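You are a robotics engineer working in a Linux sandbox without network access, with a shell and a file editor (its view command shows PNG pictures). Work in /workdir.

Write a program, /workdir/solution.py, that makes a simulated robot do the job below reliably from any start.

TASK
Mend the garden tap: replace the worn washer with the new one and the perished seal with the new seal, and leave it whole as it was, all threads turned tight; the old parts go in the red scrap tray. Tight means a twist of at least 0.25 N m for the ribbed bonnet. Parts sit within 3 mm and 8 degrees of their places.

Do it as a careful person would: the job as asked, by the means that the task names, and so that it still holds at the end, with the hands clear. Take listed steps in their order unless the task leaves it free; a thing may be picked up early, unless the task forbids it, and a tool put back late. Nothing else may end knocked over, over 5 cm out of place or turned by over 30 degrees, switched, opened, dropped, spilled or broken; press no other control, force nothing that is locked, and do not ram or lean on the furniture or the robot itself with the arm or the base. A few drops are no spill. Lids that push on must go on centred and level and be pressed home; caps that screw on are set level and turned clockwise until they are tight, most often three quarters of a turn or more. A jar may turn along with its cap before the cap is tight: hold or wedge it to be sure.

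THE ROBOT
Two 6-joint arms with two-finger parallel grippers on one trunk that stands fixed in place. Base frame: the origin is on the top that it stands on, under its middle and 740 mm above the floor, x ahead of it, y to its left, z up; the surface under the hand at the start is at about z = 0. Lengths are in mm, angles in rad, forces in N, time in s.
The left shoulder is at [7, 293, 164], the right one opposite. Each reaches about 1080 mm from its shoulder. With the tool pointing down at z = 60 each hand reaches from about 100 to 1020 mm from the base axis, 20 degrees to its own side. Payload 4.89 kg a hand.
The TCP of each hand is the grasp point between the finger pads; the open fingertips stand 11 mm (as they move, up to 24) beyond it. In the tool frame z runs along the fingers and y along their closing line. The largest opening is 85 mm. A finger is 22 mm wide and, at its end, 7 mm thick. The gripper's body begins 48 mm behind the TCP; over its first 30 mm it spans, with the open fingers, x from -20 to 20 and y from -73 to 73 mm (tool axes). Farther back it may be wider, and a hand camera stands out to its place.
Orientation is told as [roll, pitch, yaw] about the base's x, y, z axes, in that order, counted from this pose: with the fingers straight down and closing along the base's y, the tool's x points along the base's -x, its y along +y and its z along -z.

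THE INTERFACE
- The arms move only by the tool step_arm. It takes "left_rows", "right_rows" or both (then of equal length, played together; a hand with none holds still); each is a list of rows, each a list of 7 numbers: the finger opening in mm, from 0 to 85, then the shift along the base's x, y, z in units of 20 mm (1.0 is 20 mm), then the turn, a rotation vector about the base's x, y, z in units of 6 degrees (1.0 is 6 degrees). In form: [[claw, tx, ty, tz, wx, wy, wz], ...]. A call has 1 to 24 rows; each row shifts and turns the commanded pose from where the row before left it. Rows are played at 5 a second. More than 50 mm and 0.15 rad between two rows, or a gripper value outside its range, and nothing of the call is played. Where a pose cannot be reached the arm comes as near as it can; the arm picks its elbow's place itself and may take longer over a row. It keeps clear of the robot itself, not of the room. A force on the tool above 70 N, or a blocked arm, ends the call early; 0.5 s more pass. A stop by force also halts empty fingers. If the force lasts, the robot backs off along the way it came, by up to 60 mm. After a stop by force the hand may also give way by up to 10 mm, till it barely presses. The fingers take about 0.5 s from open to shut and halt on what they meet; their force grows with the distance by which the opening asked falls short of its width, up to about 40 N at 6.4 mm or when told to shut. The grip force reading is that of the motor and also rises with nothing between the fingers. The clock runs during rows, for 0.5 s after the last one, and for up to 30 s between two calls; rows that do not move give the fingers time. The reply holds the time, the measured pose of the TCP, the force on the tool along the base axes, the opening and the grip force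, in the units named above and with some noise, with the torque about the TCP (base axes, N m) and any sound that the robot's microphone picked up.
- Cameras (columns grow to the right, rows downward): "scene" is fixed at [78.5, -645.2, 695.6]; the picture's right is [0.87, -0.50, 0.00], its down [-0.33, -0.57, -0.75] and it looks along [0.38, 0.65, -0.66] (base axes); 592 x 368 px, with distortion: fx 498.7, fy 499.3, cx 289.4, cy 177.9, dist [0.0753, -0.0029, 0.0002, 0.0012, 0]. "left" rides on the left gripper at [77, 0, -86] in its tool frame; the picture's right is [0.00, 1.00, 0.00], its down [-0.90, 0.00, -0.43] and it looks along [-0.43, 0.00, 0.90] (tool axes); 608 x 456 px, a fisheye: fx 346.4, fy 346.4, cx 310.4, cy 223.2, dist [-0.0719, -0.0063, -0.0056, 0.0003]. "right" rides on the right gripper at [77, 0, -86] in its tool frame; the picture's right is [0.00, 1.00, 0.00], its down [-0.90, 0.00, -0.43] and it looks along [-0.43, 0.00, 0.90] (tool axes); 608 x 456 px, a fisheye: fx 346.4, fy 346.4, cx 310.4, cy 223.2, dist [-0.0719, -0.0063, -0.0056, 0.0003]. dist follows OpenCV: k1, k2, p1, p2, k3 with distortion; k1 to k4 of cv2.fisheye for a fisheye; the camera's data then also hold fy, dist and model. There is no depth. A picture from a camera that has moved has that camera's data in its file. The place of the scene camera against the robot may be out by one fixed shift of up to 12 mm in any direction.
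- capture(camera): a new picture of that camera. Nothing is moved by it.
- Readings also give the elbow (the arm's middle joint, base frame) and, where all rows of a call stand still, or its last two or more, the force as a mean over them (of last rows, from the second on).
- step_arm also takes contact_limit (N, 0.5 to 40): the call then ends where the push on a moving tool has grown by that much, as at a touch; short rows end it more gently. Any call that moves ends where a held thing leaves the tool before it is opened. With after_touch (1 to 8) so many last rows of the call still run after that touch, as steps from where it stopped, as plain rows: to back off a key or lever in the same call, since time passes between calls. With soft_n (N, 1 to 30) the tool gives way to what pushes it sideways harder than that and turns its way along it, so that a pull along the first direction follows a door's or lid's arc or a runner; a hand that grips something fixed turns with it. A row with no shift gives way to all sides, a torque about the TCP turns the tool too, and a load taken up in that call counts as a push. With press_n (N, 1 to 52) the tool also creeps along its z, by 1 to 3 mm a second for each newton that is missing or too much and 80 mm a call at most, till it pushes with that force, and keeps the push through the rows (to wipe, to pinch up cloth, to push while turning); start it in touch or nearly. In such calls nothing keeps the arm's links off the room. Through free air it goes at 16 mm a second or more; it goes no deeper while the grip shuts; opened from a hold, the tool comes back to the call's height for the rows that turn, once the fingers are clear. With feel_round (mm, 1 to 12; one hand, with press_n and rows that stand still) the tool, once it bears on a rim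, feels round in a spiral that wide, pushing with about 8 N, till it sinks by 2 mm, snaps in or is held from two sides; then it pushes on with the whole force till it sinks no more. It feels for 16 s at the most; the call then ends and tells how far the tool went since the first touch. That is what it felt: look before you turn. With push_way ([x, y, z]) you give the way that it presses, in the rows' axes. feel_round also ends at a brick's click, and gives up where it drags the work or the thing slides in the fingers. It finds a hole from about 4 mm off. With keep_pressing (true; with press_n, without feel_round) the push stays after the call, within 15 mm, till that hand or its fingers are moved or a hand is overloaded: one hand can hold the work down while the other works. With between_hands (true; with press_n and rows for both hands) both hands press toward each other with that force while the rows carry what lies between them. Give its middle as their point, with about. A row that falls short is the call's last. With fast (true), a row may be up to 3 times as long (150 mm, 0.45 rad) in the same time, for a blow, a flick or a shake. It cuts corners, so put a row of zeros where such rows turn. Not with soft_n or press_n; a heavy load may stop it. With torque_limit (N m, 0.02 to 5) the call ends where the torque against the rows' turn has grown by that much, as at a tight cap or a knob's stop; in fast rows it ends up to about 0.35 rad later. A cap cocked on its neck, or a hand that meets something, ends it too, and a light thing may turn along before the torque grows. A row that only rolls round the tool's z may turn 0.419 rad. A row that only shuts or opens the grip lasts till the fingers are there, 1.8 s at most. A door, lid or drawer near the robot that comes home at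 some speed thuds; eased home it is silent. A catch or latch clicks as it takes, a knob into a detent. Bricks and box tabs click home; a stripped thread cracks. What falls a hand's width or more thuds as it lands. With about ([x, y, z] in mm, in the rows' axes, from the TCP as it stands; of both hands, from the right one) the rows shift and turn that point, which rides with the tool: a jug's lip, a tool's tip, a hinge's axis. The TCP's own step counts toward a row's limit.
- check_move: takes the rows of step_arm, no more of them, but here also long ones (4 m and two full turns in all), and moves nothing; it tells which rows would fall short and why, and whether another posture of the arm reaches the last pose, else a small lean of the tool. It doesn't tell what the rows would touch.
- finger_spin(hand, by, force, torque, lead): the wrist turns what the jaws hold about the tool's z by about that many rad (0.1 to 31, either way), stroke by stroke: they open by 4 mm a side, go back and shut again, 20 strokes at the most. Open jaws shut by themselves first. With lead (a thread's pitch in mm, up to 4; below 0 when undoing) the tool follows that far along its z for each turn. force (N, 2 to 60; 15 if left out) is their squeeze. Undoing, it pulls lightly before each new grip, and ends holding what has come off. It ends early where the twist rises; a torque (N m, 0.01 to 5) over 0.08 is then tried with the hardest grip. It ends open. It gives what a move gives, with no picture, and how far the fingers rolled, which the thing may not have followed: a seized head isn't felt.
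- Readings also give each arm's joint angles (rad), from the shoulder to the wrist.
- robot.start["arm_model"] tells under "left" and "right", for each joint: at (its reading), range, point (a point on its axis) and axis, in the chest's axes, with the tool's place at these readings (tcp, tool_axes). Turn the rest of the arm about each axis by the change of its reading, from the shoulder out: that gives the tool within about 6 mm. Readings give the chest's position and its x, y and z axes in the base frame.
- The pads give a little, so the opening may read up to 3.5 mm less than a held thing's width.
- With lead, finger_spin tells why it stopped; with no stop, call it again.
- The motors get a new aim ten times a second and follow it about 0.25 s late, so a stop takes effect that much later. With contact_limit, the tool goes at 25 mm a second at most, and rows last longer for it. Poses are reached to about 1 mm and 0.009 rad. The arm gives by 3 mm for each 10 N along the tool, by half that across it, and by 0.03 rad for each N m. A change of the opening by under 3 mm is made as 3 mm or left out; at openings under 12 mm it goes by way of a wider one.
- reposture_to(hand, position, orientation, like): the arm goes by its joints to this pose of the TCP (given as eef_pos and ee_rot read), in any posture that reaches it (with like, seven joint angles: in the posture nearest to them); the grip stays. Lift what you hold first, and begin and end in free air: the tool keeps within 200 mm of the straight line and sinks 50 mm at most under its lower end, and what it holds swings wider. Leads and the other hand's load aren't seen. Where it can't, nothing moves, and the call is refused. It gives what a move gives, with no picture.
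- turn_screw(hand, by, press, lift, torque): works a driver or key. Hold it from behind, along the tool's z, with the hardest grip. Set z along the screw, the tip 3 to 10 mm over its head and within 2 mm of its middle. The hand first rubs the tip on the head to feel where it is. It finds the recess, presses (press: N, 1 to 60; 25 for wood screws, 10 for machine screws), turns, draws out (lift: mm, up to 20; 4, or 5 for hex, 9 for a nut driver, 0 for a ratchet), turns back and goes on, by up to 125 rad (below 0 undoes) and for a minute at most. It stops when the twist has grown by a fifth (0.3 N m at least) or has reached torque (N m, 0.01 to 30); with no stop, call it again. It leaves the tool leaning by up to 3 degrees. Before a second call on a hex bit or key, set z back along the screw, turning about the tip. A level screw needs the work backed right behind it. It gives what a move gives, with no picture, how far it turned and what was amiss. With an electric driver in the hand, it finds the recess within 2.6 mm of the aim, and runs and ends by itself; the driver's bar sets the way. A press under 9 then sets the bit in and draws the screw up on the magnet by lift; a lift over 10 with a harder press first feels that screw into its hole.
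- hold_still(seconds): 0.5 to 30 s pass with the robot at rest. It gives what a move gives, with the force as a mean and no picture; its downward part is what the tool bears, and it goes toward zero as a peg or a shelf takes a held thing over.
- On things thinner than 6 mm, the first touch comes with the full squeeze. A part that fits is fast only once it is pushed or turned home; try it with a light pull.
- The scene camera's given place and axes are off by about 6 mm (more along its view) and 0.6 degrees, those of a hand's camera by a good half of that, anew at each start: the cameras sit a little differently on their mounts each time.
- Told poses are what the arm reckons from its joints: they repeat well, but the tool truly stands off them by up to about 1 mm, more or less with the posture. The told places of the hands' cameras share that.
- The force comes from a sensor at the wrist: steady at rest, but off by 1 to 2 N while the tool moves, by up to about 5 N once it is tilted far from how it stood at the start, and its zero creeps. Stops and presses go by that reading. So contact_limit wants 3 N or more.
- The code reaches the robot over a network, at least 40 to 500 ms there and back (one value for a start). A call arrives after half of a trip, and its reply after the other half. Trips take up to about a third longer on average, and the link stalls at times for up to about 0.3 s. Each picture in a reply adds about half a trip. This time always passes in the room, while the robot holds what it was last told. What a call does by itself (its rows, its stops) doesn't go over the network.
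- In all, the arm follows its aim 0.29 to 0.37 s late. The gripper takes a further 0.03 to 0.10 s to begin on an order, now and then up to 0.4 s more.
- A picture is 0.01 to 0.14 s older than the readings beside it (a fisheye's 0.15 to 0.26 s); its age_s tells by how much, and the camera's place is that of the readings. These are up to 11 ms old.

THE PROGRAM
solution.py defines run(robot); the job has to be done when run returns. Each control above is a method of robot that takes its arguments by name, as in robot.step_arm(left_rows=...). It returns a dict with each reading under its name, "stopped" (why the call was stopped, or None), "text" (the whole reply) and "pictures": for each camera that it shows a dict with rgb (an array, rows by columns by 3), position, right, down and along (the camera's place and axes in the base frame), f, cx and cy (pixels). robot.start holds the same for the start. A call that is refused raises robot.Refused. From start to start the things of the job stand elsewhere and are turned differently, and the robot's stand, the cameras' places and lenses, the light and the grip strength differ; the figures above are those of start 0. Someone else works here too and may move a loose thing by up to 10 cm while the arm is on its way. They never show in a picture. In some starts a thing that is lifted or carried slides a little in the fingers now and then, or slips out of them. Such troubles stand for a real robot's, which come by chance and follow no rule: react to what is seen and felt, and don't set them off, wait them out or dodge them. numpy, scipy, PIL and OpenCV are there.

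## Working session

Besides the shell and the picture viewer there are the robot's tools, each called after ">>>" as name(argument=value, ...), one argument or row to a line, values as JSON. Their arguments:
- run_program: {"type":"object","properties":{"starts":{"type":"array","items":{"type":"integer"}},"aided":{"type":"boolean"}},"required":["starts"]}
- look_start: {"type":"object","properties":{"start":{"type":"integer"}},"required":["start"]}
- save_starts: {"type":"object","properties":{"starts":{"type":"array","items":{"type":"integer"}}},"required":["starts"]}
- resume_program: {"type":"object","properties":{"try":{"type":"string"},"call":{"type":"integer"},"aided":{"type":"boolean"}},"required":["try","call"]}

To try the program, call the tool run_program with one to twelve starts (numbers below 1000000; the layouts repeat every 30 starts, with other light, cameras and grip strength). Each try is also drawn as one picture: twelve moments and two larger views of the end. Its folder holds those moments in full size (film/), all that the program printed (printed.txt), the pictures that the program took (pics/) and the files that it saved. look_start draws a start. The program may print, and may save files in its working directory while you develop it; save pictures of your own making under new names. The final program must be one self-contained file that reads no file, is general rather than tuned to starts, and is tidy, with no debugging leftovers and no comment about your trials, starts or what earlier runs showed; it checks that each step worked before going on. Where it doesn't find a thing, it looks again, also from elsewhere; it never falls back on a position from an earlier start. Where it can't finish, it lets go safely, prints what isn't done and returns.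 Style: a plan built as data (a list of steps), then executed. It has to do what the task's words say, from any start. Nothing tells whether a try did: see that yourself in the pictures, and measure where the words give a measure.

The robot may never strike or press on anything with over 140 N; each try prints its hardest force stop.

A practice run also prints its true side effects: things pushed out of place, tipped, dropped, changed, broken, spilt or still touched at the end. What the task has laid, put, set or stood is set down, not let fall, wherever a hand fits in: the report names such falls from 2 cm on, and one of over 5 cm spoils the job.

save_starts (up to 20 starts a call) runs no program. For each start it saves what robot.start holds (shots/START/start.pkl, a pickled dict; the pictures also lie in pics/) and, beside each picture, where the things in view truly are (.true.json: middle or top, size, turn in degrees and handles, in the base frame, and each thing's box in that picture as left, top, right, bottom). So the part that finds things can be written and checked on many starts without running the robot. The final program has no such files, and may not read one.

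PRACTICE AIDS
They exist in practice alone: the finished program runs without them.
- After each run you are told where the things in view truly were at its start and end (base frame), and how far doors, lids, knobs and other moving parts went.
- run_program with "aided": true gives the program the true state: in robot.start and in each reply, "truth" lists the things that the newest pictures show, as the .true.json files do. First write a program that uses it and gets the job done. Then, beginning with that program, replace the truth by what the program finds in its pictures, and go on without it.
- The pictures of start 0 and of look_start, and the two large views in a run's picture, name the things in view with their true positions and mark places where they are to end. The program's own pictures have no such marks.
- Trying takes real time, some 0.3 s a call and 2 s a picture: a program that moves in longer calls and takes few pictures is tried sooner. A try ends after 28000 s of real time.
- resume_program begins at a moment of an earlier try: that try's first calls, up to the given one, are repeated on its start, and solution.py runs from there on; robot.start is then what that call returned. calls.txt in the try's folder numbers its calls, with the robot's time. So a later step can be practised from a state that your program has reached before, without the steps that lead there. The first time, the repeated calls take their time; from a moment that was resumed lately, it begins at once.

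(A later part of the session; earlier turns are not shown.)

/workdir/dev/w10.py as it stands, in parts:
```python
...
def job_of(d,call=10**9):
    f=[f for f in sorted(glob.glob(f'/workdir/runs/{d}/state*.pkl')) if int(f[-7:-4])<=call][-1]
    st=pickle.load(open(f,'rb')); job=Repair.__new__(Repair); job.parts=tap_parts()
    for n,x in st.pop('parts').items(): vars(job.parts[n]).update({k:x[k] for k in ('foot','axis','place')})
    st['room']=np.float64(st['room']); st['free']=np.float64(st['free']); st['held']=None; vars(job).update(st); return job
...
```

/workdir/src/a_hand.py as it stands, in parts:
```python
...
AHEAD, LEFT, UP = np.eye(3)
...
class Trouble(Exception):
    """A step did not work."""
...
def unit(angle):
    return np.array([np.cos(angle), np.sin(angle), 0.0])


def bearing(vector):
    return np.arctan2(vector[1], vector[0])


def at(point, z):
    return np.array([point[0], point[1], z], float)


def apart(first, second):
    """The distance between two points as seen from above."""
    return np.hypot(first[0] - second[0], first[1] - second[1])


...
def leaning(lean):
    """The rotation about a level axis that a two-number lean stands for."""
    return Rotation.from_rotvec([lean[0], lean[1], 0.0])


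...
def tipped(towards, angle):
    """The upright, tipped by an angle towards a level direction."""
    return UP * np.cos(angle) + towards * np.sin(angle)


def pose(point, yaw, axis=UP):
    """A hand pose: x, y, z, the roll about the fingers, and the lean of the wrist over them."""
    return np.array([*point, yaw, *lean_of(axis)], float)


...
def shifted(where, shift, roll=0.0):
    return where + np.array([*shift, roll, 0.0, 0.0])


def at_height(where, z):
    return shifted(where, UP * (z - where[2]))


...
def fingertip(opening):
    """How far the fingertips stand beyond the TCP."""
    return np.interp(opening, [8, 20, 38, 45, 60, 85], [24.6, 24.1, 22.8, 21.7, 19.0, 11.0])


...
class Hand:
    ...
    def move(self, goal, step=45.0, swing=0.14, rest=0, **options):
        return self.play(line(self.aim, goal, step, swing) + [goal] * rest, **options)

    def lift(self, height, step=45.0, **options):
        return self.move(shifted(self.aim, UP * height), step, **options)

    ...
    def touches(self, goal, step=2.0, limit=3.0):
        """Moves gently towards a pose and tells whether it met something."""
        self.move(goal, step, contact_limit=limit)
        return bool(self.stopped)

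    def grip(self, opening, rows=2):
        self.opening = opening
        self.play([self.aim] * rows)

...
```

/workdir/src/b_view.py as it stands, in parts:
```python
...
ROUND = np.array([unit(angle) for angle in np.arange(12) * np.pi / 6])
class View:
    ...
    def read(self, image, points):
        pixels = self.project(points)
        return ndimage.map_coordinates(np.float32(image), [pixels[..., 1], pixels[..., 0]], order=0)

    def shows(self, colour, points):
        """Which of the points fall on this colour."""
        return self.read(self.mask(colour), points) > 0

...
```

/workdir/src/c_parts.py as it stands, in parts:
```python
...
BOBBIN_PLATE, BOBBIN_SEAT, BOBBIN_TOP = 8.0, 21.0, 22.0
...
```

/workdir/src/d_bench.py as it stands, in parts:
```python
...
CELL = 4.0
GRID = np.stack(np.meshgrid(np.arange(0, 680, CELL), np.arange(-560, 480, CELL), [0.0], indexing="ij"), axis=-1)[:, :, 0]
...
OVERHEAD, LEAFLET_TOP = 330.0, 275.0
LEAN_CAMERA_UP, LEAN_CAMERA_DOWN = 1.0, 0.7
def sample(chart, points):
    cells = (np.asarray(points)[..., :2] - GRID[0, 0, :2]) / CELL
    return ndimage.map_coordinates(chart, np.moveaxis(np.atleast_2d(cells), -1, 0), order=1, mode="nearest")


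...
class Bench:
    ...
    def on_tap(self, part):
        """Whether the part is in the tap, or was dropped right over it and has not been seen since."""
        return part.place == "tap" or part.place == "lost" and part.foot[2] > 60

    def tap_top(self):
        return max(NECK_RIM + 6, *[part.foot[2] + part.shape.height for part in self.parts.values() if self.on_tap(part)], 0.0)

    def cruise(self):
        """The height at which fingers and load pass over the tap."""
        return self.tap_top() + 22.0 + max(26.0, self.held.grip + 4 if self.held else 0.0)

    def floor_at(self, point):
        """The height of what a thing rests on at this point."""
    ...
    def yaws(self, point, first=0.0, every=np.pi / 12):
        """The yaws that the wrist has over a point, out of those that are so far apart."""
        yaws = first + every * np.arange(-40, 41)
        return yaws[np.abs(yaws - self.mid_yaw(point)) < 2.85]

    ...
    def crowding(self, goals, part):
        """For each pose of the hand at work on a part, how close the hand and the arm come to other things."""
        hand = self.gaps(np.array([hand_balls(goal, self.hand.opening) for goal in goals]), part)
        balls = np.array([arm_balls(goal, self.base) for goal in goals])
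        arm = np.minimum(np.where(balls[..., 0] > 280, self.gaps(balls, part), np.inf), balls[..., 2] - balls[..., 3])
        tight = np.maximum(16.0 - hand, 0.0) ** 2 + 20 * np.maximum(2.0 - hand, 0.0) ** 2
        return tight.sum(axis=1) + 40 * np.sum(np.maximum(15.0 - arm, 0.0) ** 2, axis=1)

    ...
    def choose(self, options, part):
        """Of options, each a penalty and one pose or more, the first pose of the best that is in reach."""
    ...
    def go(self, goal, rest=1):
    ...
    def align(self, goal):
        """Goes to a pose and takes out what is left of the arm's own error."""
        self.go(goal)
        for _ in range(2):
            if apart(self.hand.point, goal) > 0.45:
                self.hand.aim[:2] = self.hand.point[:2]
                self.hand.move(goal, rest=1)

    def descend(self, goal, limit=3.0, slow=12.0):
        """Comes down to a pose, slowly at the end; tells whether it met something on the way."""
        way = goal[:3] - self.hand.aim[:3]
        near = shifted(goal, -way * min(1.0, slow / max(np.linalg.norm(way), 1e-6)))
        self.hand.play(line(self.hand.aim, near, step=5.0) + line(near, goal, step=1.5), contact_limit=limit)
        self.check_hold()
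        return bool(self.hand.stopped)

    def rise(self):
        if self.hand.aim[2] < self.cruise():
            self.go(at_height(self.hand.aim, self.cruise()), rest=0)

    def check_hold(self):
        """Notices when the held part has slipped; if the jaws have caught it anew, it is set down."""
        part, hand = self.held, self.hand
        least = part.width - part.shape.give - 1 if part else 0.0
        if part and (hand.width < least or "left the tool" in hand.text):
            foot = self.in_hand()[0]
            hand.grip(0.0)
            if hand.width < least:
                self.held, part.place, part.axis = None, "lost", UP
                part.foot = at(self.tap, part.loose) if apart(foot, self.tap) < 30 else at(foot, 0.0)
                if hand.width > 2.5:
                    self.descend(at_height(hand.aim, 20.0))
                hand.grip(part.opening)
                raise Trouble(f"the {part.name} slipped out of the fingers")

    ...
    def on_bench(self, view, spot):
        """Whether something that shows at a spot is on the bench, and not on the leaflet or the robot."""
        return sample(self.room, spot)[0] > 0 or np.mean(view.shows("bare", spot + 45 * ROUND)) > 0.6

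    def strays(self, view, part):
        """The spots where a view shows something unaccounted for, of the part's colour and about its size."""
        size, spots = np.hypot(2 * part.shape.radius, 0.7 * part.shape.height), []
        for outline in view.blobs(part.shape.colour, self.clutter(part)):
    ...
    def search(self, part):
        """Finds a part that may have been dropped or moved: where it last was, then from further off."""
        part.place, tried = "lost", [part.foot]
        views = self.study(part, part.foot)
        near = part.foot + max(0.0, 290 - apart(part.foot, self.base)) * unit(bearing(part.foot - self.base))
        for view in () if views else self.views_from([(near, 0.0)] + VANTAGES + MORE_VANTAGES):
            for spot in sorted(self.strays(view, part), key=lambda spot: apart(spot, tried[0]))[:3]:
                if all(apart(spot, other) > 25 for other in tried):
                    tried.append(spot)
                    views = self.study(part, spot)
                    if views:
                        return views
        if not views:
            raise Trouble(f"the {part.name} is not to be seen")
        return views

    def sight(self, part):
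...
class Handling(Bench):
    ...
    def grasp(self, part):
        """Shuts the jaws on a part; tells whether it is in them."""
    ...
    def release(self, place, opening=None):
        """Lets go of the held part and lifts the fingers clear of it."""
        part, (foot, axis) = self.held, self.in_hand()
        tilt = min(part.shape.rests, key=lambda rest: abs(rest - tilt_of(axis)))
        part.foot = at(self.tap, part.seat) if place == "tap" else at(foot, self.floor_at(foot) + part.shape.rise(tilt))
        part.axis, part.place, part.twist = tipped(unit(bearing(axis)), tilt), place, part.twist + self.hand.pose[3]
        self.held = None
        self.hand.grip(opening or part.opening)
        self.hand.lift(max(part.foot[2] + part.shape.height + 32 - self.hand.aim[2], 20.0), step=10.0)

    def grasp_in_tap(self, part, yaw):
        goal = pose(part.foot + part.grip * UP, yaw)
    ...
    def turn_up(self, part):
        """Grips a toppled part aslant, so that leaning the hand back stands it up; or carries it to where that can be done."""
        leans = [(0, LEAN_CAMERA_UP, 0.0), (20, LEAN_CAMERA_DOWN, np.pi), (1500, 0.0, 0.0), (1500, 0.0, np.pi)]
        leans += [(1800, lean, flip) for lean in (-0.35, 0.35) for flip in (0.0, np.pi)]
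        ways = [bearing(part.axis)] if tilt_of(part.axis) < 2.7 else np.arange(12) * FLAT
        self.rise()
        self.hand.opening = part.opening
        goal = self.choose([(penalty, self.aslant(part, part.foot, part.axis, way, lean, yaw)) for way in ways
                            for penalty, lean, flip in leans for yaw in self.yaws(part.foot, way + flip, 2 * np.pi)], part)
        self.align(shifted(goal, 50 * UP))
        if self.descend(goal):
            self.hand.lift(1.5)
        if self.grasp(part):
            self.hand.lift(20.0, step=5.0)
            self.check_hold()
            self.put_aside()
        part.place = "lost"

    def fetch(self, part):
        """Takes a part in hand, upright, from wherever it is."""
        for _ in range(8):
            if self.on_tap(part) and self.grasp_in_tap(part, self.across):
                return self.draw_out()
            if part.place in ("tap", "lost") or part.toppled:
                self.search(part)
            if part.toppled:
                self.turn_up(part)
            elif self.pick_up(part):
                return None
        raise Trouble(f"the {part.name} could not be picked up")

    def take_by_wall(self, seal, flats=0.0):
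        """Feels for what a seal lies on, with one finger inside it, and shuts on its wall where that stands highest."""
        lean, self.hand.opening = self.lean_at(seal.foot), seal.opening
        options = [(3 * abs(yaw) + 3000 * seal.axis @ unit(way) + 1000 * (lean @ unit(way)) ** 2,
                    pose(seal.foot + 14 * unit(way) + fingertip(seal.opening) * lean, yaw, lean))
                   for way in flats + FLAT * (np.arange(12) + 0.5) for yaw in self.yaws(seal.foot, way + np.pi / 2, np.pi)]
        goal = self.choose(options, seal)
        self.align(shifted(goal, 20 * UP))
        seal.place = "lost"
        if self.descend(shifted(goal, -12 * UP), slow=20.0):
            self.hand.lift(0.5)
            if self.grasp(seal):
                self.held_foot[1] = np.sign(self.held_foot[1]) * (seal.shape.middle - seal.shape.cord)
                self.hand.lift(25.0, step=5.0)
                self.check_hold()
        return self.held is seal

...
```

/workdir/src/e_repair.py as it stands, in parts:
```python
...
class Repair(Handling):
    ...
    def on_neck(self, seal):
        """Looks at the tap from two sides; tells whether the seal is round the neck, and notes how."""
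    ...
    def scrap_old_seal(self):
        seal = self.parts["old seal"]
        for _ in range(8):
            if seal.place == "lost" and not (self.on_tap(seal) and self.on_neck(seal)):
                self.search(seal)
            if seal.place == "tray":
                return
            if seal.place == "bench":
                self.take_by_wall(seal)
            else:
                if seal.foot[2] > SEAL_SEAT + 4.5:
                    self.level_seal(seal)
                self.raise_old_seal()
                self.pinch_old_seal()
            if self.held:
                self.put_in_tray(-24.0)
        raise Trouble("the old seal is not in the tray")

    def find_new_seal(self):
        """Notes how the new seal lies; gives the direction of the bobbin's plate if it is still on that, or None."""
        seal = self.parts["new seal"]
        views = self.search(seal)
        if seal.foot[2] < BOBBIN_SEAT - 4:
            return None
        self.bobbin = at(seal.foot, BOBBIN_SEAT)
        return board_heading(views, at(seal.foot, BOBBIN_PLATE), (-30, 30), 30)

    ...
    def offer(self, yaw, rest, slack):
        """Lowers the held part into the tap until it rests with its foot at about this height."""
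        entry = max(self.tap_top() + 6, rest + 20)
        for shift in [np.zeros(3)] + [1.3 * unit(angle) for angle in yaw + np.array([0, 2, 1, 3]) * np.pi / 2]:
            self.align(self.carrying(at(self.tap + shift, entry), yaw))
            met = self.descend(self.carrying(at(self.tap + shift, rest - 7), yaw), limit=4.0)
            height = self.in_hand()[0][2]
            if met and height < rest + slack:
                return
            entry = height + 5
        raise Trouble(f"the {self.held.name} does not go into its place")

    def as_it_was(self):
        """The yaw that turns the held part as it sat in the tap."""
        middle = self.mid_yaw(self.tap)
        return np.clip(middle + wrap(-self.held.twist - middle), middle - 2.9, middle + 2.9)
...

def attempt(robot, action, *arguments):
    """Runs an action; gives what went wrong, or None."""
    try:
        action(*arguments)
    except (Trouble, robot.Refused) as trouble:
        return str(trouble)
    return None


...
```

```bash
cd /workdir && cat src/wrap.py src/x2.py; cat dev/lg.sh dev/f.sh; ls runs | tail -30
```

```text
# ---------------------------------------------------------------- development wrapper
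import pickle, traceback, builtins, functools
np.set_printoptions(suppress=True, precision=2, linewidth=220)
_LOG = open('log.txt', 'a', buffering=1)
def P(*a): builtins.print(*a, file=_LOG)
class Proxy:
    def __init__(s, r):
        s.r = r; s.start = r.start; s.Refused = r.Refused; s.n = 0; s.calls = 0; s.truth = None; s.last = r.start
    def __getattr__(s, name):
        def call(**k):
            s.calls += 1
            d = getattr(s.r, name)(**k)
            if name == 'check_move':
                P(f'  #{s.calls} check', d['text'][:150].replace('\n', ' ')); return d
            if name == 'capture':
                s.n += 1; p = d['pictures'][k['camera']]; p['id'] = s.n
                rec = {'pic': p, 'mount': None, 'truth': d.get('truth'), 'pos': s.last['right_eef_pos'], 'rot': s.last['right_ee_rot'], 'width': s.last['right_width']}
                pickle.dump(rec, open(f'p{s.n:03d}.pkl', 'wb')); s.truth = d.get('truth')
                T = [(t['name'].split()[-1][:7] if 'seal' not in t['name'] and 'washer' not in t['name'] else t['name'][:3] + t['name'].split()[-1][:4], [int(v) for v in t['centre']], t['tilt']) for t in (d.get('truth') or []) if 'centre' in t and not any(w in t['name'] for w in ('leaflet', 'oil', 'dish'))]
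                P(f'  #{s.calls} PIC {s.n}', ' '.join(f'{a}{b}{"/" + str(c) if c else ""}'.replace(' ', '') for a, b, c in T)); return d
            s.last = d
            side = 'left' if 'left_rows' in k else 'right'
            ex = [l[:110] for l in d['text'].split('\n') if l and not l.startswith(('left_', 'right_', 'time', 'chest', 'head')) and 'allow a turn' not in l and 'so far' not in l]
            o = {a: b for a, b in k.items() if not a.endswith('_rows')}
            P(f'  #{s.calls} {name[:4]}{len(k.get(side + "_rows", []))} t{d["time"]:.0f}', d[side + '_eef_pos'], d[side + '_ee_rot'], 'F', d[side + '_wrist_force'], 'Tz', d[side + '_torque'][2], 'w', d[side + '_width'], o or '', ex or '')
            return d
        return call
def _short(v):
    if isinstance(v, (str, int, bool, type(None))): return v
    if isinstance(v, (float, np.floating)): return round(float(v), 2)
    if isinstance(v, np.ndarray): return np.round(v, 2).tolist() if v.size < 10 else 'arr'
    if isinstance(v, (tuple, list)): return [_short(x) for x in v[:8]]
    if hasattr(v, 'name'): return v.name
    if hasattr(v, 'score'): return ('FIT', _short(v.foot), _short(v.axis), _short(np.degrees(v.tilt)), _short(v.score), _short(v.alone), _short(v.seen))
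    return type(v).__name__
_STEPS = [s[1].__name__ for s in globals().get('PLAN', [])]
def _save(job, name):
    st = {k: v for k, v in vars(job).items() if k not in ('robot', 'hand')}
    st['parts'] = {n: {k: v for k, v in vars(p).items() if k != 'shape'} for n, p in job.parts.items()}
    st['held'] = job.held.name if job.held else None
    st['aim'] = job.hand.aim; st['opening'] = job.hand.opening
    for k in ('free', 'room'): st[k] = None if st[k] is None else np.float16(st[k])
    pickle.dump(st, open(f'state{job.robot.calls:03d}.pkl', 'wb')); P('STATE after', name, 'call', job.robot.calls)
def _restore(job, path):
    st = pickle.load(open(path, 'rb'))
    for n, d in st.pop('parts').items():
        vars(job.parts[n]).update({k: d[k] for k in ('foot', 'axis', 'twist', 'place')})
        if d['place'] == 'tap' and n != 'new seal': job.parts[n].foot = at(st['tap'], job.parts[n].seat)
    job.hand.aim = st.pop('aim'); job.hand.opening = st.pop('opening'); h = st.pop('held'); job.held = job.parts[h] if h else None
    for k in ('free', 'room'): st[k] = np.float64(st[k])
    if st['room'].min() >= 0: st['room'] = st['room'] - CELL * ndimage.distance_transform_edt(st['room'] == 0)
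    st.setdefault('balked', []); vars(job).update(st)
def _trace(cls, names):
    for n in names:
        f = getattr(cls, n)
        def g(self, *a, _f=f, _n=n, **k):
            P('>', _n, _short(a) if _n != 'choose' else '', {x: _short(y) for x, y in k.items()} or '')
            try: r = _f(self, *a, **k)
            except Exception as e:
                P('<!', _n, repr(e)); raise
            if r is not None: P('<', _n, _short(r))
            if _n == 'survey': P('SURVEY', self.mount[:3], np.degrees(self.mount[3:]), self.tap, self.heading, self.tray, self.bobbin, self.parts['new washer'].foot)
            if _n in ('sight', 'study', 'on_neck'): P('   AT', a[0].name, a[0].place, a[0].foot + a[0].axis * a[0].shape.height / 2, 'tilt', round(np.degrees(tilt_of(a[0].axis))), 'way', round(np.degrees(bearing(a[0].axis))), getattr(Fit, 'last', ''))
            if _n == 'gauge_held_seal': P('   HELD', self.in_hand(), Fit.last)
            if _n in _STEPS: _save(self, _n)
            return r
        setattr(cls, n, g)
if 'Bench' in globals():
    for c in (Bench, Handling, Repair):
        if c: _trace(c, [n for n, f in vars(c).items() if callable(f) and not n.startswith('_') and n not in globals().get('QUIET', ('look','rise','mid_yaw','lean_at','obstacles','yaws','tap_top','cruise','route','go','align','descend','on_bench','floor_at','in_hand','carrying','check_hold','astride','views_from','as_it_was','chart','on_tap','woods','clutter','crowding','on_bench','strays','aslant','views_round','yaw_along','free_spots','gaps','ways_down','balks','hooking'))])
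    PLAN = [(t, getattr(Repair, a.__name__), *r) for t, a, *r in PLAN]
_fi = Fit.__init__
def _fi2(self, *a, **k):
    _fi(self, *a, **k); Fit.last = f'[sc {self.score:.2f} al {self.alone:.2f} seen {self.seen:.2f} ov {self.overlap:.2f}]'
Fit.__init__ = _fi2
_run = globals().get('dev_run') or run
def run(robot):
    try: _run(Proxy(robot))
    except Exception:
        P(traceback.format_exc()); builtins.print(traceback.format_exc()[-600:])

import os, random
_run0 = run
class Dropper:
    def __init__(s, r):
        s.r = r; s.start = r.start; s.Refused = r.Refused; s.job = None; s.left = None; s.part = None; s.count = 0
        s.rnd = random.Random(int(os.getcwd().split('start')[-1]))
        names = list(tap_parts()); s.rnd.shuffle(names); s.todo = {n: s.rnd.choice([1, 1, 2] if 'seal' not in n and n != 'new washer' else [1]) for n in names[:4]}
    def __getattr__(s, name):
        if name != 'step_arm': return getattr(s.r, name)
        def call(**k):
            job = s.job; rows = k.get('right_rows')
            if not job or not rows: return s.r.step_arm(**k)
            if job.held is not s.part:
                s.part = job.held; s.left = None
                if s.part and s.part.name in s.todo:
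                    s.todo[s.part.name] -= 1
                    if s.todo[s.part.name] == 0: s.left = s.rnd.randint(2, 14); s.z0 = job.hand.aim[2]; s.up = False
            if s.left is not None and 'contact_limit' not in k:
                z = job.hand.aim[2]
                for i, r in enumerate(rows):
                    z += 20 * r[3]; s.up = s.up or z > s.z0 + 17
                    s.left -= s.up
                    if s.left <= 0:
                        cut = [list(q) for q in rows[:i + 3]] + [[0] * 7] * 2
                        cut = cut[:i] + [[s.part.opening] + q[1:] for q in cut[i:]]
                        d = dict(s.r.step_arm(right_rows=cut[-24:] if len(cut) <= 24 else cut[:24])); s.left = None
                        P('DROP', s.part.name, d['right_eef_pos'])
                        d['stopped'] = 'left'; d['text'] += ' the held thing left the tool'
                        return d
            return s.r.step_arm(**k)
        return call
_init0 = Bench.__init__
def _init1(self, robot): _init0(self, robot); robot.job = self
Bench.__init__ = _init1
def dev_run(robot): _run0(Dropper(robot))
#!/bin/bash
# lg.sh run from-pattern lines : compact log
awk -v p="$2" -v n="$3" 'f==0 && $0~p {f=1} f==1 && n-->0' /workdir/runs/$1/log.txt | grep -v -e "check every row is in reach" -e "^> choose" -e "^> inspect" -e "^> free_spot" -e "^< over " | sed -e "s/stopped in row \([0-9]*\) (right hand): the force on the tool changed by as much as was asked; the commanded pose now /TOUCH \1/" -e "s/'contact_limit'/cl/" -e 's/, /,/g' -e 's/\[0\.0[0-9]*,-\?0\.0[0-9]*,/[~,/; s/\[-0\.0[0-9]*,-\?0\.0[0-9]*,/[~,/' | cut -c1-${4:-200}
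#!/bin/bash
# keep only the named things of the PIC lines
python3 -c "
import sys,re
keep=sys.argv[1:]
for l in sys.stdin:
    if ' PIC ' in l:
        w=l.split(); l='  '+' '.join(w[:3]+[x for x in w[3:] if any(x.startswith(k) for k in keep)])+'\n'
    sys.stdout.write(l)" "$@"
050_start103
051_start103
052_start103
053_start103
054_start103
055_start103
056_start153
056_start155
056_start158
056_start159
056_start161
056_start164
056_start167
056_start170
056_start171
056_start174
056_start178
056_start179
057_start180
057_start181
057_start182
057_start184
057_start186
057_start187
057_start190
057_start192
057_start193
057_start195
057_start196
057_start209
```

```bash
cd /workdir && grep -n "DROP\|^<!" runs/057_start181/log.txt | head -40; dev/lg.sh 057_start181 '#395 ' 75 210 | dev/f.sh spindle bonnet newwash
```

```text
102:DROP bonnet [267.8, -100.2, 171.1]
106:<! draw_out Trouble('the bonnet slipped out of the fingers')
107:<! unscrew_bonnet Trouble('the bonnet slipped out of the fingers')
155:DROP spindle [307.6, -81.6, 202.4]
158:<! put_aside Trouble('the spindle slipped out of the fingers')
159:<! take_off Trouble('the spindle slipped out of the fingers')
214:DROP worn washer [431.3, -146.8, 178.8]
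217:<! study Trouble('the worn washer slipped out of the fingers')
218:<! search Trouble('the worn washer slipped out of the fingers')
219:<! find_new_seal Trouble('the worn washer slipped out of the fingers')
220:<! raise_new_seal Trouble('the worn washer slipped out of the fingers')
422:DROP new seal [376.1, -131.7, 159.7]
425:<! gauge_held_seal Trouble('the new seal slipped out of the fingers')
426:<! hang_new_seal Trouble('the new seal slipped out of the fingers')
718:<! offer Trouble('the bonnet does not go into its place')
719:<! screw_on_bonnet Trouble('the bonnet does not go into its place')
722:<! recover Trouble('the arm did not get there')
829:<! search Trouble('the bonnet is not to be seen')
830:<! fetch Trouble('the bonnet is not to be seen')
831:<! screw_on_bonnet Trouble('the bonnet is not to be seen')
934:<! search Trouble('the bonnet is not to be seen')
935:<! fetch Trouble('the bonnet is not to be seen')
936:<! screw_on_bonnet Trouble('the bonnet is not to be seen')
1049:<! search Trouble('the bonnet is not to be seen')
1050:<! fetch Trouble('the bonnet is not to be seen')
1051:<! screw_on_bonnet Trouble('the bonnet is not to be seen')
  #395 step11 t609 [359.5,-43.7,56.6] [~,-1.047] F [0.4,-1.0,-0.9] Tz 0.01 w 31.5 {cl: 4.0} 
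> grasp ['spindle'] 
  #396 step2 t610 [359.4,-43.6,55.9] [~,-1.047] F [-0.2,-0.3,-0.3] Tz -0.01 w 12.9  
< grasp True
< pick_up True
> offer [-1.59,94.5,2.5] 
  #397 step10 t613 [266.9,-99.8,183.5] [~,-1.587] F [0.4,-0.8,-1.1] Tz 0.01 w 12.9  
  #398 step2 t614 [268.3,-99.8,183.4] [~,-1.587] F [-0.5,-0.6,-1.3] Tz 0.0 w 12.9  
  #399 step2 t615 [267.7,-99.0,183.1] [~,-1.587] F [-0.1,-0.3,-0.9] Tz -0.01 w 12.9  
  #400 step14 t618 [267.2,-99.6,150.3] [~,-1.587] F [-0.1,-0.2,-0.5] Tz 0.01 w 12.9 {cl: 4.0} ['TOUCH 12']
> release ['tap'] 
  #401 step2 t620 [267.2,-99.6,150.3] [~,-1.587] F [0.0,-0.3,-0.5] Tz 0.02 w 32.4  
  #402 step4 t621 [267.3,-99.8,187.3] [~,-1.587] F [0.4,-0.7,-1.3] Tz -0.03 w 32.4  
STATE after drop_in call 402
> screw_on_bonnet [] 
> stroke [] 
< stroke [-1.99,3.21]
> fetch ['bonnet'] 
> pick_up ['bonnet'] 
< choose [171.66,-144.32,24.6,-1.05,0.0,0.0]
  #405 step9 t624 [170.9,-144.3,105.1] [~,-1.049] F [0.7,-0.7,0.0] Tz 0.0 w 56.4  
> sight ['bonnet'] 
  #406 PIC 64 newwash[267,-100,104] spindle[267,-100,125] bonnet[172,-144,19]
< sight True
   AT bonnet bench [ 171.79 -144.13   18.5 ] tilt 0 way 0 [sc 1.00 al 1.00 seen 0.98 ov 0.95]
  #407 step2 t626 [172.0,-144.6,73.2] [~,-1.049] F [0.1,-0.1,-0.5] Tz -0.01 w 56.4  
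  #408 step2 t627 [171.8,-143.2,72.8] [~,-1.049] F [0.3,-1.0,0.0] Tz 0.0 w 56.4  
  #409 step2 t628 [172.1,-144.5,73.0] [~,-1.049] F [-0.4,-0.8,-0.4] Tz 0.0 w 56.4  
  #410 step12 t631 [172.1,-144.4,24.8] [~,-1.049] F [0.6,-0.1,-0.3] Tz 0.01 w 56.4 {cl: 4.0} 
> grasp ['bonnet'] 
  #411 step2 t632 [171.9,-144.4,24.9] [~,-1.049] F [-0.1,-0.7,-0.5] Tz 0.01 w 37.5  
< grasp True
< pick_up True
> offer [3.21,99.9,3.0] 
  #412 step24 t638 [230.4,-118.0,205.7] [~,1.557] F [-0.7,-0.4,-1.8] Tz -0.01 w 37.5  
  #413 step14 t642 [267.9,-100.5,186.4] [~,-3.081] F [0.4,-0.3,-1.6] Tz 0.01 w 37.5  
  #414 step2 t643 [266.9,-99.9,186.0] [~,-3.081] F [0.0,-0.3,-0.9] Tz 0.02 w 37.5  
  #415 step20 t646 [267.4,-100.1,128.8] [~,-3.081] F [0.4,-0.7,0.1] Tz 0.0 w 37.5 {cl: 4.0} ['TOUCH 14']
  #416 step2 t647 [266.0,-100.5,133.4] [~,-3.072] F [0.3,-0.8,-2.0] Tz -0.03 w 37.5  
  #417 step10 t649 [265.9,-100.5,129.5] [~,-3.072] F [1.0,-0.5,0.4] Tz -0.01 w 37.5 {cl: 4.0} ['TOUCH 4l']
  #418 step2 t650 [268.1,-99.4,134.3] [~,-3.08] F [0.1,-1.1,-1.6] Tz -0.03 w 37.5  
  #419 step2 t651 [268.7,-99.9,134.8] [~,-3.08] F [0.1,-0.5,-1.7] Tz -0.01 w 37.5  
  #420 step9 t652 [267.6,-100.2,130.6] [~,-3.08] F [-2.3,-1.4,-2.0] Tz -0.02 w 37.5 {cl: 4.0} ['TOUCH 3l']
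  #421 step2 t653 [268.9,-101.0,136.3] [~,-3.081] F [0.0,-0.9,-1.2] Tz -0.01 w 37.5  
  #422 step2 t655 [267.0,-101.2,135.7] [~,-3.072] F [0.1,-0.5,-1.7] Tz -0.01 w 37.5  
  #423 step10 t656 [267.1,-100.5,129.1] [~,-3.072] F [0.3,-0.4,-0.9] Tz 0.0 w 37.5 {cl: 4.0} ['TOUCH 4l']
  #424 step2 t657 [267.2,-100.2,134.2] [~,-3.081] F [0.1,-0.6,-2.1] Tz -0.01 w 37.5  
  #425 step2 t658 [266.8,-98.6,134.0] [~,-3.081] F [0.6,-0.8,-1.8] Tz -0.01 w 37.5  
  #426 step9 t660 [267.3,-100.1,130.2] [~,-3.081] F [1.5,-5.9,0.5] Tz -0.03 w 37.5 {cl: 4.0} ['TOUCH 3l']
<! offer Trouble('the bonnet does not go into its place')
<! screw_on_bonnet Trouble('the bonnet does not go into its place')
> recover [] 
  #427 step2 t661 [266.6,-100.1,135.1] [~,-3.08] F [0.0,-0.1,-0.2] Tz 0.0 w 37.5  ['stopped in row 2 (right hand): the force on the tool passed its limit at 70 N (the readings are from after the']
<! recover Trouble('the arm did not get there')
> let_go [] 
  #428 step24 t662 [266.6,-100.1,135.1] [~,-3.08] F [0.1,-0.6,0.1] Tz -0.01 w 37.5 {cl: 3.0} ['TOUCH 2l']
> release ['lost'] 
  #429 step2 t663 [266.6,-100.1,135.1] [~,-3.08] F [0.2,-0.6,-0.5] Tz -0.03 w 55.9  
  #430 step2 t664 [266.4,-100.4,155.2] [~,-3.08] F [0.3,-0.4,-1.0] Tz -0.02 w 55.9  
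  #431 step2 t665 [266.1,-100.5,202.6] [~,-3.08] F [-0.1,-0.4,-0.8] Tz -0.01 w 55.9  
> screw_on_bonnet [] 
> stroke [] 
< stroke [-1.99,3.21]
> fetch ['bonnet'] 
> search ['bonnet'] 
> study ['bonnet',[266.68,-100.37,10.0]] 
  #433 step1 t666 [266.4,-100.2,203.4] [~,-3.08] F [0.4,0.1,-1.0] Tz -0.01 w 55.9  
  #435 step9 t669 [266.6,-100.0,203.6] [~,2.092] F [0.1,-0.5,-1.0] Tz -0.01 w 69.9  
  #436 PIC 65 newwash[268,-100,104] spindle[268,-100,125] bonnet[268,-100,118]
```

```bash
cd /workdir && for r in 190 192 209 196; do echo == $r; grep -n "DROP\|^<!\|^> study\|^SURVEY" runs/057_start$r/log.txt | cut -c1-150 | awk '!s[$2 $3 $4 $5]++' | head -32; done; cat dev/w10.py
```

```text
== 190
31:SURVEY [ 1.74  1.12 -3.72] [0.09 0.15 0.22] [268.61 -49.86   0.  ] 1.5707963267948966 [288.41 200.09   4.  ] [ 283.3  -223.49   21.  ] [180.45 -56.
154:DROP worn washer [268.5, -50.3, 158.6]
157:<! draw_out Trouble('the worn washer slipped out of the fingers')
158:<! fetch Trouble('the worn washer slipped out of the fingers')
159:<! raise_new_seal Trouble('the worn washer slipped out of the fingers')
176:> study ['new seal', [283.3, -223.49, 21.0]] 
288:DROP old seal [275.5, 55.1, 160.1]
291:<! over Trouble('the old seal slipped out of the fingers')
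292:<! put_in_tray Trouble('the old seal slipped out of the fingers')
293:<! scrap_old_seal Trouble('the old seal slipped out of the fingers')
297:> study ['old seal', [259.39, 65.87, 0.0]] 
312:> study ['old seal', [287.23, 65.94, 0.0]] 
324:> study ['old seal', [241.08, -37.93, 0.0]] 
337:> study ['old seal', [407.0, 127.84, 0.0]] 
350:> study ['old seal', [240.44, -80.78, 0.0]] 
366:> study ['old seal', [82.7, 4.8, 0.0]] 
373:> study ['old seal', [273.18, -128.08, 0.0]] 
389:> study ['old seal', [202.0, -130.36, 0.0]] 
405:> study ['old seal', [272.17, 134.06, 0.0]] 
417:> study ['old seal', [241.42, 175.63, 0.0]] 
435:> study ['old seal', [283.99, 37.7, 0.0]] 
447:> study ['old seal', [237.76, 214.78, 0.0]] 
467:> study ['old seal', [424.63, -73.41, 0.0]] 
480:> study ['old seal', [523.37, 196.99, 0.0]] 
492:<! search Trouble('the old seal is not to be seen')
514:> study ['old seal', [304.71, 69.36, 0.0]] 
526:> study ['old seal', [278.61, 132.93, 0.0]] 
542:> study ['old seal', [226.17, -48.69, 0.0]] 
554:> study ['old seal', [239.82, -81.18, 0.0]] 
566:> study ['old seal', [277.61, -128.24, 0.0]] 
582:> study ['old seal', [80.86, 6.64, 0.0]] 
589:> study ['old seal', [188.87, -124.79, 0.0]] 
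== 192
31:SURVEY [-5.   -2.38  3.03] [ 0.51  0.1  -0.05] [267.21  -0.41   0.  ] 1.5707963267948966 [287.42 248.11   4.  ] [ 387.03 -168.83   21.  ] [358.82 -
103:DROP bonnet [267.3, -0.6, 155.1]
107:<! draw_out Trouble('the bonnet slipped out of the fingers')
108:<! unscrew_bonnet Trouble('the bonnet slipped out of the fingers')
180:> study ['new seal', [387.03, -168.83, 21.0]] 
248:DROP worn washer [332.1, 75.1, 178.3]
251:<! over Trouble('the worn washer slipped out of the fingers')
252:<! put_in_tray Trouble('the worn washer slipped out of the fingers')
253:<! scrap_worn_washer Trouble('the worn washer slipped out of the fingers')
257:> study ['worn washer', [332.64, 75.01, 0.0]] 
273:> study ['worn washer', [358.27, -46.21, 0.0]] 
356:DROP old seal [274.6, 30.7, 159.6]
359:<! over Trouble('the old seal slipped out of the fingers')
360:<! put_in_tray Trouble('the old seal slipped out of the fingers')
361:<! scrap_old_seal Trouble('the old seal slipped out of the fingers')
365:> study ['old seal', [268.71, 46.63, 0.0]] 
380:> study ['old seal', [307.31, 18.06, 0.0]] 
392:> study ['old seal', [307.64, -47.59, 0.0]] 
404:> study ['old seal', [387.3, 25.05, 0.0]] 
419:> study ['old seal', [291.14, 93.23, 0.0]] 
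431:> study ['old seal', [250.21, 95.34, 0.0]] 
447:> study ['old seal', [369.34, 7.56, 0.0]] 
463:> study ['old seal', [335.47, -29.28, 0.0]] 
482:> study ['old seal', [223.82, -51.71, 0.0]] 
500:> study ['old seal', [194.02, -60.76, 0.0]] 
512:> study ['old seal', [358.79, -192.43, 0.0]] 
530:> study ['old seal', [288.17, -76.67, 0.0]] 
546:> study ['old seal', [235.53, 269.39, 0.0]] 
558:> study ['old seal', [653.87, -199.4, 0.0]] 
565:<! study Trouble('the arm did not get there')
566:<! search Trouble('the arm did not get there')
567:<! scrap_old_seal Trouble('the arm did not get there')
== 209
31:SURVEY [-0.37 -0.37  1.58] [-0.09 -0.09  0.07] [ 217.27 -149.41    0.  ] 1.5707963267948966 [ 310.74 -138.72    4.  ] [ 236.78 -328.55   21.  ] [ 3
99:DROP bonnet [217.5, -149.4, 147.8]
103:<! draw_out Trouble('the bonnet slipped out of the fingers')
104:<! unscrew_bonnet Trouble('the bonnet slipped out of the fingers')
174:> study ['new seal', [236.78, -328.55, 21.0]] 
241:DROP worn washer [316.4, -109.1, 178.6]
244:<! over Trouble('the worn washer slipped out of the fingers')
245:<! put_in_tray Trouble('the worn washer slipped out of the fingers')
246:<! scrap_worn_washer Trouble('the worn washer slipped out of the fingers')
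250:> study ['worn washer', [312.99, -109.01, 0.0]] 
265:> study ['worn washer', [157.4, -115.96, 0.0]] 
280:> study ['worn washer', [150.93, -99.52, 10.77]] 
307:> study ['worn washer', [150.97, -99.85, 10.77]] 
336:> study ['worn washer', [151.16, -99.84, 10.77]] 
395:> study ['worn washer', [151.46, -99.82, 10.77]] 
425:> study ['worn washer', [151.07, -99.73, 10.77]] 
455:> study ['worn washer', [151.15, -99.82, 10.77]] 
485:> study ['worn washer', [151.11, -99.8, 10.77]] 
513:<! fetch Trouble('the worn washer could not be picked up')
519:> study ['worn washer', [151.06, -99.93, 10.77]] 
534:> study ['worn washer', [151.13, -99.8, 10.77]] 
560:> study ['worn washer', [150.92, -99.78, 10.77]] 
590:> study ['worn washer', [150.88, -99.85, 10.77]] 
647:> study ['worn washer', [151.29, -99.82, 10.77]] 
676:> study ['worn washer', [151.28, -99.85, 10.77]] 
734:> study ['worn washer', [151.09, -99.9, 10.77]] 
769:> study ['worn washer', [151.22, -99.85, 10.77]] 
784:> study ['worn washer', [150.98, -99.65, 10.77]] 
814:> study ['worn washer', [151.17, -99.92, 10.77]] 
844:> study ['worn washer', [151.1, -99.79, 10.77]] 
905:> study ['worn washer', [151.12, -99.97, 10.77]] 
934:> study ['worn washer', [151.26, -99.82, 10.77]] 
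== 196
31:SURVEY [ 0.75  2.21 -4.05] [ 0.19 -0.05  0.13] [167.34 -50.46   0.  ] 1.5707963267948966 [188.37 197.99   4.  ] [ 239.74 -175.33   21.  ] [282.91 -
103:DROP bonnet [166.7, -50.1, 174.2]
107:<! draw_out Trouble('the bonnet slipped out of the fingers')
108:<! unscrew_bonnet Trouble('the bonnet slipped out of the fingers')
154:DROP spindle [187.6, -21.3, 202.6]
157:<! put_aside Trouble('the spindle slipped out of the fingers')
158:<! take_off Trouble('the spindle slipped out of the fingers')
162:> study ['spindle', [187.88, -21.91, 0.0]] 
184:> study ['spindle', [212.75, 5.33, 0.0]] 
200:> study ['spindle', [208.25, -132.63, 0.0]] 
230:> study ['spindle', [603.9, -366.18, 0.0]] 
239:<! search Trouble('the spindle is not to be seen')
240:<! take_off Trouble('the spindle is not to be seen')
262:> study ['spindle', [217.63, -63.92, 0.0]] 
284:> study ['spindle', [195.89, -146.96, 0.0]] 
300:> study ['spindle', [129.39, -141.49, 0.0]] 
315:> study ['spindle', [71.93, -59.0, 0.0]] 
337:> study ['spindle', [112.89, -83.81, 0.0]] 
352:> study ['spindle', [604.76, -366.09, 0.0]] 
397:> study ['spindle', [59.38, -18.3, 0.0]] 
411:> study ['spindle', [105.64, -14.2, 0.0]] 
426:> study ['spindle', [95.66, -47.18, 0.0]] 
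441:> study ['spindle', [604.74, -366.3, 0.0]] 
import sys,re,os,glob,pickle,time
for _f in sorted(glob.glob('/workdir/src/[a-e]_*.py')): exec(compile(open(_f).read(),_f,'exec'))
np.set_printoptions(suppress=True,precision=1,linewidth=200)
def job_of(d,call=10**9):
    f=[f for f in sorted(glob.glob(f'/workdir/runs/{d}/state*.pkl')) if int(f[-7:-4])<=call][-1]
    st=pickle.load(open(f,'rb')); job=Repair.__new__(Repair); job.parts=tap_parts()
    for n,x in st.pop('parts').items(): vars(job.parts[n]).update({k:x[k] for k in ('foot','axis','place')})
    st['room']=np.float64(st['room']); st['free']=np.float64(st['free']); st['held']=None; vars(job).update(st); return job
def view_of(job,d,k):
    r=pickle.load(open(f'/workdir/runs/{d}/p{k:03d}.pkl','rb'))
    h=Hand.__new__(Hand); h.width=r['width']; h.point=np.array(r['pos']); h.turn=Rotation.from_euler('xyz',r['rot'])
    v=View(r['pic'],job.mount,h.fingers(),job.woods()); v.T={t['name']:t for t in r['truth'] or []}; return v
def studies(d,name):
    L=open(f'/workdir/runs/{d}/log.txt').read().split('\n'); out=[]; cur=None
    for l in L:
        m=re.match(r"> study \['"+name+r"', \[(.*)\]\]",l)
        if m: cur=[np.array(eval(m.group(1))),[],0]
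        m=re.match(r"  #(\d+) PIC (\d+)",l)
        if m and cur: cur[1].append(int(m.group(2))); cur[2]=int(m.group(1))
        if l.startswith('   AT') and cur:
            if cur[1]: out.append((*cur,l))
            cur=None
    return out
```

```bash
cd /workdir && cat > dev/w12.py <<'E'
exec(open('/workdir/dev/w10.py').read())
ims=[]
for d,pts in [('057_start196',[(604,-366)]),('057_start192',[(654,-199)]),('057_start190',[(523,197),(82,5),(424,-73)]),('057_start209',[(151,-100)])]:
    j=job_of(d,100)
    im=np.zeros(j.room.shape+(3,),np.uint8); im[...]=200
    im[j.free==0]=(120,120,120); im[j.room<0]=(40,40,160)
    for p in pts:
        c=((np.array(p)-GRID[0,0,:2])/CELL).astype(int); cv2.circle(im,(int(c[1]),int(c[0])),3,(0,255,0),-1); print(d,p,sample(j.room,at(p,0)))
    ims.append(cv2.resize(im[::-1,::-1],None,fx=2,fy=2,interpolation=cv2.INTER_NEAREST))
cv2.imwrite('/workdir/v/a.png',np.vstack([np.hstack(ims[:2]),np.hstack(ims[2:])]))
E
python dev/w12.py
```

```text
057_start196 (604, -366) [30.]
057_start192 (654, -199) [15.]
057_start190 (523, 197) [41.]
057_start190 (82, 5) [-7.9]
057_start190 (424, -73) [5.2]
057_start209 (151, -100) [124.7]
```

View /workdir/v/a.png

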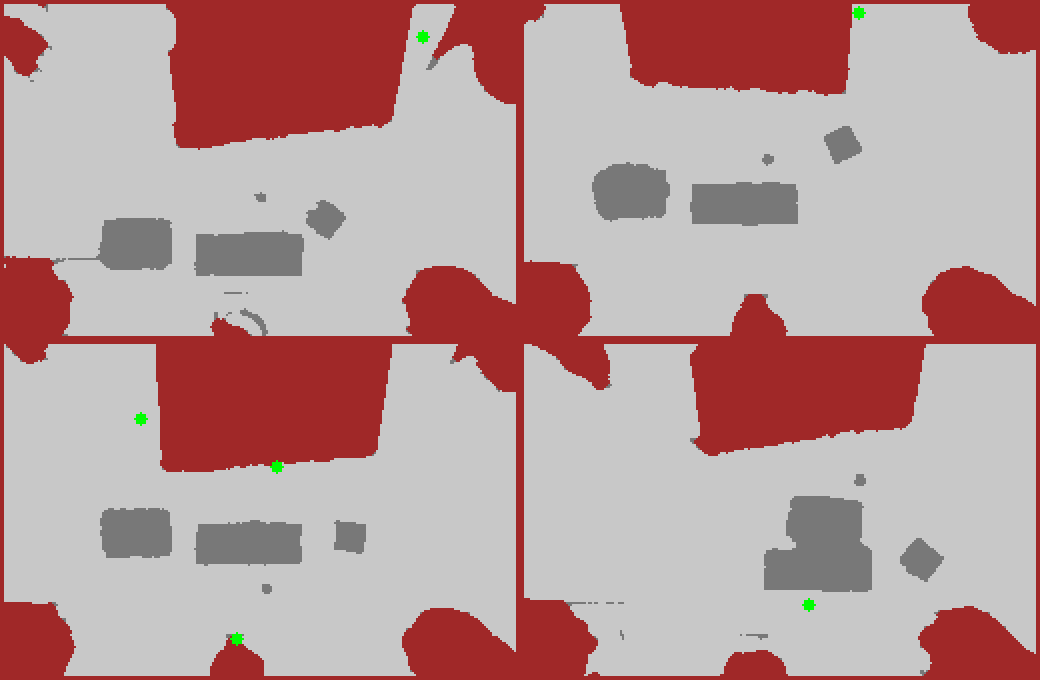

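```bash
cd /workdir && cp -r src src_v2 && python - <<'E'
import re
p='src/d_bench.py'; s=open(p).read()
def rep(a,b):
    global s
    assert s.count(a)==1,(s.count(a),a)
    s=s.replace(a,b)
rep('''                self.held, part.place, part.axis = None, "lost", UP
                part.foot = at(self.tap, part.loose) if apart(foot, self.tap) < 30 else at(foot, 0.0)
''','''                self.held = None
                self.lose(part, foot)
''')
rep('''    def tap_top(self):''','''    def lose(self, part, point):
        """Notes that a part went astray near a point; if that is by the tap, it may have fallen into it."""
        part.place, part.axis = "lost", UP
        part.foot = at(self.tap, part.loose) if apart(point, self.tap) < 48 else at(point, 0.0)

    def tap_top(self):''')
rep('''was dropped right over it''','''was dropped over it''')
rep('''        """Whether something that shows at a spot is on the bench, and not on the leaflet or the robot."""
        return sample(self.room, spot)[0] > 0 or np.mean(view.shows("bare", spot + 45 * ROUND)) > 0.6
''','''        """Whether something that shows at a spot is on the bench, and not on the leaflet or the robot."""
        if spot[0] < self.tap[0]:
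            return sample(self.room, spot)[0] > 0 or np.mean(view.shows("bare", spot + 45 * ROUND)) > 0.6
        sight = np.linspace(spot, view.origin, 30)
        return sample(self.room, sight[(sight[:, 2] < LEAFLET_TOP) & (sight[:, 0] >= self.tap[0])]).min() > 0
''')
rep('''        if not views:
            raise Trouble(f"the {part.name} is not to be seen")
''','''        if not views:
            self.lose(part, self.tap)
            raise Trouble(f"the {part.name} is not to be seen")
''')
rep('''        self.held = None
        self.hand.grip(opening or part.opening)
''','''        self.held = None
        if place == "lost":
            self.lose(part, foot)
        self.hand.grip(opening or part.opening)
''')
rep('''        self.align(shifted(goal, 50 * UP))
        if self.descend(goal):
            self.hand.lift(1.5)
''','''        self.align(at_height(goal, self.cruise()))
        if self.descend(goal):
            self.hand.lift(1.5)
''')
rep('''    def fetch(self, part):''','''    def rake(self, part):
        """Draws a part out of a tight corner with the shut fingertips: a seal from inside, others from behind."""
        middle, options = part.foot + part.axis * part.shape.height / 2, []
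        behind = 0.0 if isinstance(part.shape, Ring) else max(part.shape.radius, part.shape.height / 2) + 22
        self.rise()
        self.hand.opening = 0.0
        for way in ROUND:
            start, open_ground = middle - behind * way, min(sample(self.free, middle + 60 * way)[0], 35.0)
            for axis in (tipped(way, 0.3), tipped(way, LEAN_CAMERA_DOWN)):
                point = at(start, self.floor_at(start) + 4) + fingertip(0.0) * axis
                options += [(3 * abs(yaw) - 40 * open_ground, *[pose(point + far * way, yaw, axis) for far in (0, behind + 55)])
                            for yaw in self.yaws(start, bearing(way), np.pi / 2)]
        goal = self.choose(options, part)
        axis, self.balked = leaning(goal[4:]).apply(UP), [goal]
        self.go(at_height(shifted(goal, 40 * axis), self.cruise()))
        if not self.descend(shifted(goal, 40 * axis)):
            self.descend(shifted(goal, -8 * axis))
            self.hand.lift(1.0)
            self.hand.touches(shifted(self.hand.aim, (behind + 55) * unit(bearing(axis))), step=5.0, limit=6.0)
        self.hand.move(shifted(self.hand.aim, 30 * axis), step=10.0)

    def locate(self, part):
        """Finds a part; where two grips have failed on it, it is first drawn out into the open."""
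        views = self.search(part)
        if sum(apart(other, part.foot) < 70 for other in self.balked) > 1 and part.foot[2] < BOBBIN_SEAT - 4 + part.shape.height:
            self.rake(part)
            views = self.search(part)
        return views

    def fetch(self, part):''')
rep('''            if part.place in ("tap", "lost") or part.toppled:
                self.search(part)
''','''            if part.place in ("tap", "lost") or part.toppled:
                self.locate(part)
''')
rep('''        self.align(shifted(goal, 20 * UP))
        seal.place = "lost"
        if self.descend(shifted(goal, -12 * UP), slow=20.0):
            self.hand.lift(0.5)
            if self.grasp(seal):
                self.held_foot[1] = np.sign(self.held_foot[1]) * (seal.shape.middle - seal.shape.cord)
                self.hand.lift(25.0, step=5.0)
                self.check_hold()
''','''        self.align(at_height(goal, self.cruise()) if self.crowding([goal], seal)[0] > 300 else shifted(goal, 20 * UP))
        seal.place = "lost"
        if self.descend(shifted(goal, -12 * UP), slow=20.0):
            self.hand.lift(0.5)
        if self.grasp(seal):
            self.held_foot[1] = np.sign(self.held_foot[1]) * (seal.shape.middle - seal.shape.cord)
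            self.hand.lift(25.0, step=5.0)
            self.check_hold()
''')
open(p,'w').write(s)
p='src/e_repair.py'; s=open(p).read()
rep('''            entry = height + 5
        raise Trouble(f"the {self.held.name} does not go into its place")
''','''            entry = height + 5
        trouble = Trouble(f"the {self.held.name} does not go into its place")
        if height < self.tap_top() - 8:
            self.release("lost")
        raise trouble
''')
rep('''            if seal.place == "lost" and not (self.on_tap(seal) and self.on_neck(seal)):
                self.search(seal)
''','''            if seal.place == "lost" and not (self.on_tap(seal) and self.on_neck(seal)):
                self.locate(seal)
''')
rep('''        views = self.search(seal)
        if seal.foot[2] < BOBBIN_SEAT - 4:''','''        views = self.locate(seal)
        if seal.foot[2] < BOBBIN_SEAT - 4:''')
rep('''    except (Trouble, robot.Refused) as trouble:
        return str(trouble)
''','''    except Exception as trouble:
        return str(trouble) or type(trouble).__name__
''')
s=s.replace('def attempt(robot, action','def attempt(action').replace('attempt(robot, ','attempt(')
open(p,'w').write(s)
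E
grep -n "attempt" src/e_repair.py; sed -i "s/P('<!', _n, repr(e)); raise/P('<!', _n, repr(e), '' if isinstance(e, Trouble) else traceback.format_exc()); raise/" src/wrap.py; sed -i "s/'balks','hooking'/'balks','hooking','lose'/" src/wrap.py; ./mk.sh x2.py; grep -n "STATE" runs/057_start209/log.txt; cat src/x0.py; sed -n 1,31p src/x1.py
```

```text
438:def attempt(action, *arguments):
451:            trouble = attempt(action, repair, *arguments)
455:            if attempt(repair.recover):
456:                attempt(repair.let_go)
5:STATE after stow_left_arm call 3
32:STATE after survey call 27
57:STATE after take_off call 39
132:STATE after take_off call 88
133:STATE after unscrew_bonnet call 88
159:STATE after take_off call 101
215:STATE after raise_new_seal call 131

import os
def restored(robot, states):
    s = int(os.getcwd().split('start')[-1]); run_, call = states[s]
    job = Repair.__new__(Repair); job.robot = robot; job.hand = Hand(robot, 'right'); job.parts = tap_parts()
    _restore(job, f'/workdir/runs/{run_}_start{s}/state{call:03d}.pkl')
    return s, job
def truth(job, name):
    job.look()
    for t in job.robot.truth:
        if t['name'] == name: return t

KEY = {'old seal': 'perished seal', 'handwheel': 'blue handwheel', 'bonnet': 'ribbed bonnet', 'spindle': 'brass spindle'}
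def tr(job, part):
    for t in job.robot.truth or []:
        if t['name'] == KEY.get(part.name, part.name): return t['centre'], t['tilt']
def drop(job, part, where, way, speed=30.0):
    hand = job.hand
    job.go(pose(at(where, job.cruise()), hand.aim[3]))
    start = hand.aim.copy()
    hand.play([shifted(start, speed * unit(way))])
    rows = hand.rows([shifted(hand.aim, speed * k * unit(way)) for k in (1, 2, 3)])
    for r in rows['right_rows'][1:]: r[0] = part.opening
    hand.opening = part.opening
    hand.read(job.robot.step_arm(**rows), 1.0)
    job.held, part.place, part.axis, part.foot = None, 'lost', UP, at(hand.point, 0.0)
    job.robot.hold_still(seconds=2.0)
def trial(job, name, where, way):
    part = job.parts[name]
    try:
        job.fetch(part); drop(job, part, job.tap + at(where, 0), way)
        job.search(part)
        P('RESULT', name, 'found', part.foot + part.axis * part.shape.height / 2, round(np.degrees(tilt_of(part.axis))), 'true', tr(job, part), Fit.last)
        job.fetch(part); job.rise(); job.look()
        P('RESULT   in hand', job.in_hand()[0] + UP * part.shape.height / 2, tr(job, part), 't', job.robot.last['time'])
        job.put_aside()
    except (Trouble, job.robot.Refused) as x:
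        P('RESULT', name, 'FAILED', x, tr(job, part)); attempt(job.robot, job.recover) and attempt(job.robot, job.let_go)
def dev_run(robot):
    s, job = restored(robot, {103: ('046', 129), 109: ('046', 129), 126: ('046', 133), 128: ('046', 134)})
    for a in [('bonnet', (60, -100), 1.0), ('spindle', (-30, 200), 4.0), ('spindle', (-20, -20), 1.0), ('new washer', (-60, -30), 0.5), ('bonnet', (-20, -20), 0.3), ('handwheel', (-20, 0), 0.2), ('handwheel', (70, 0), 1.4)]:
        trial(job, *a)
```

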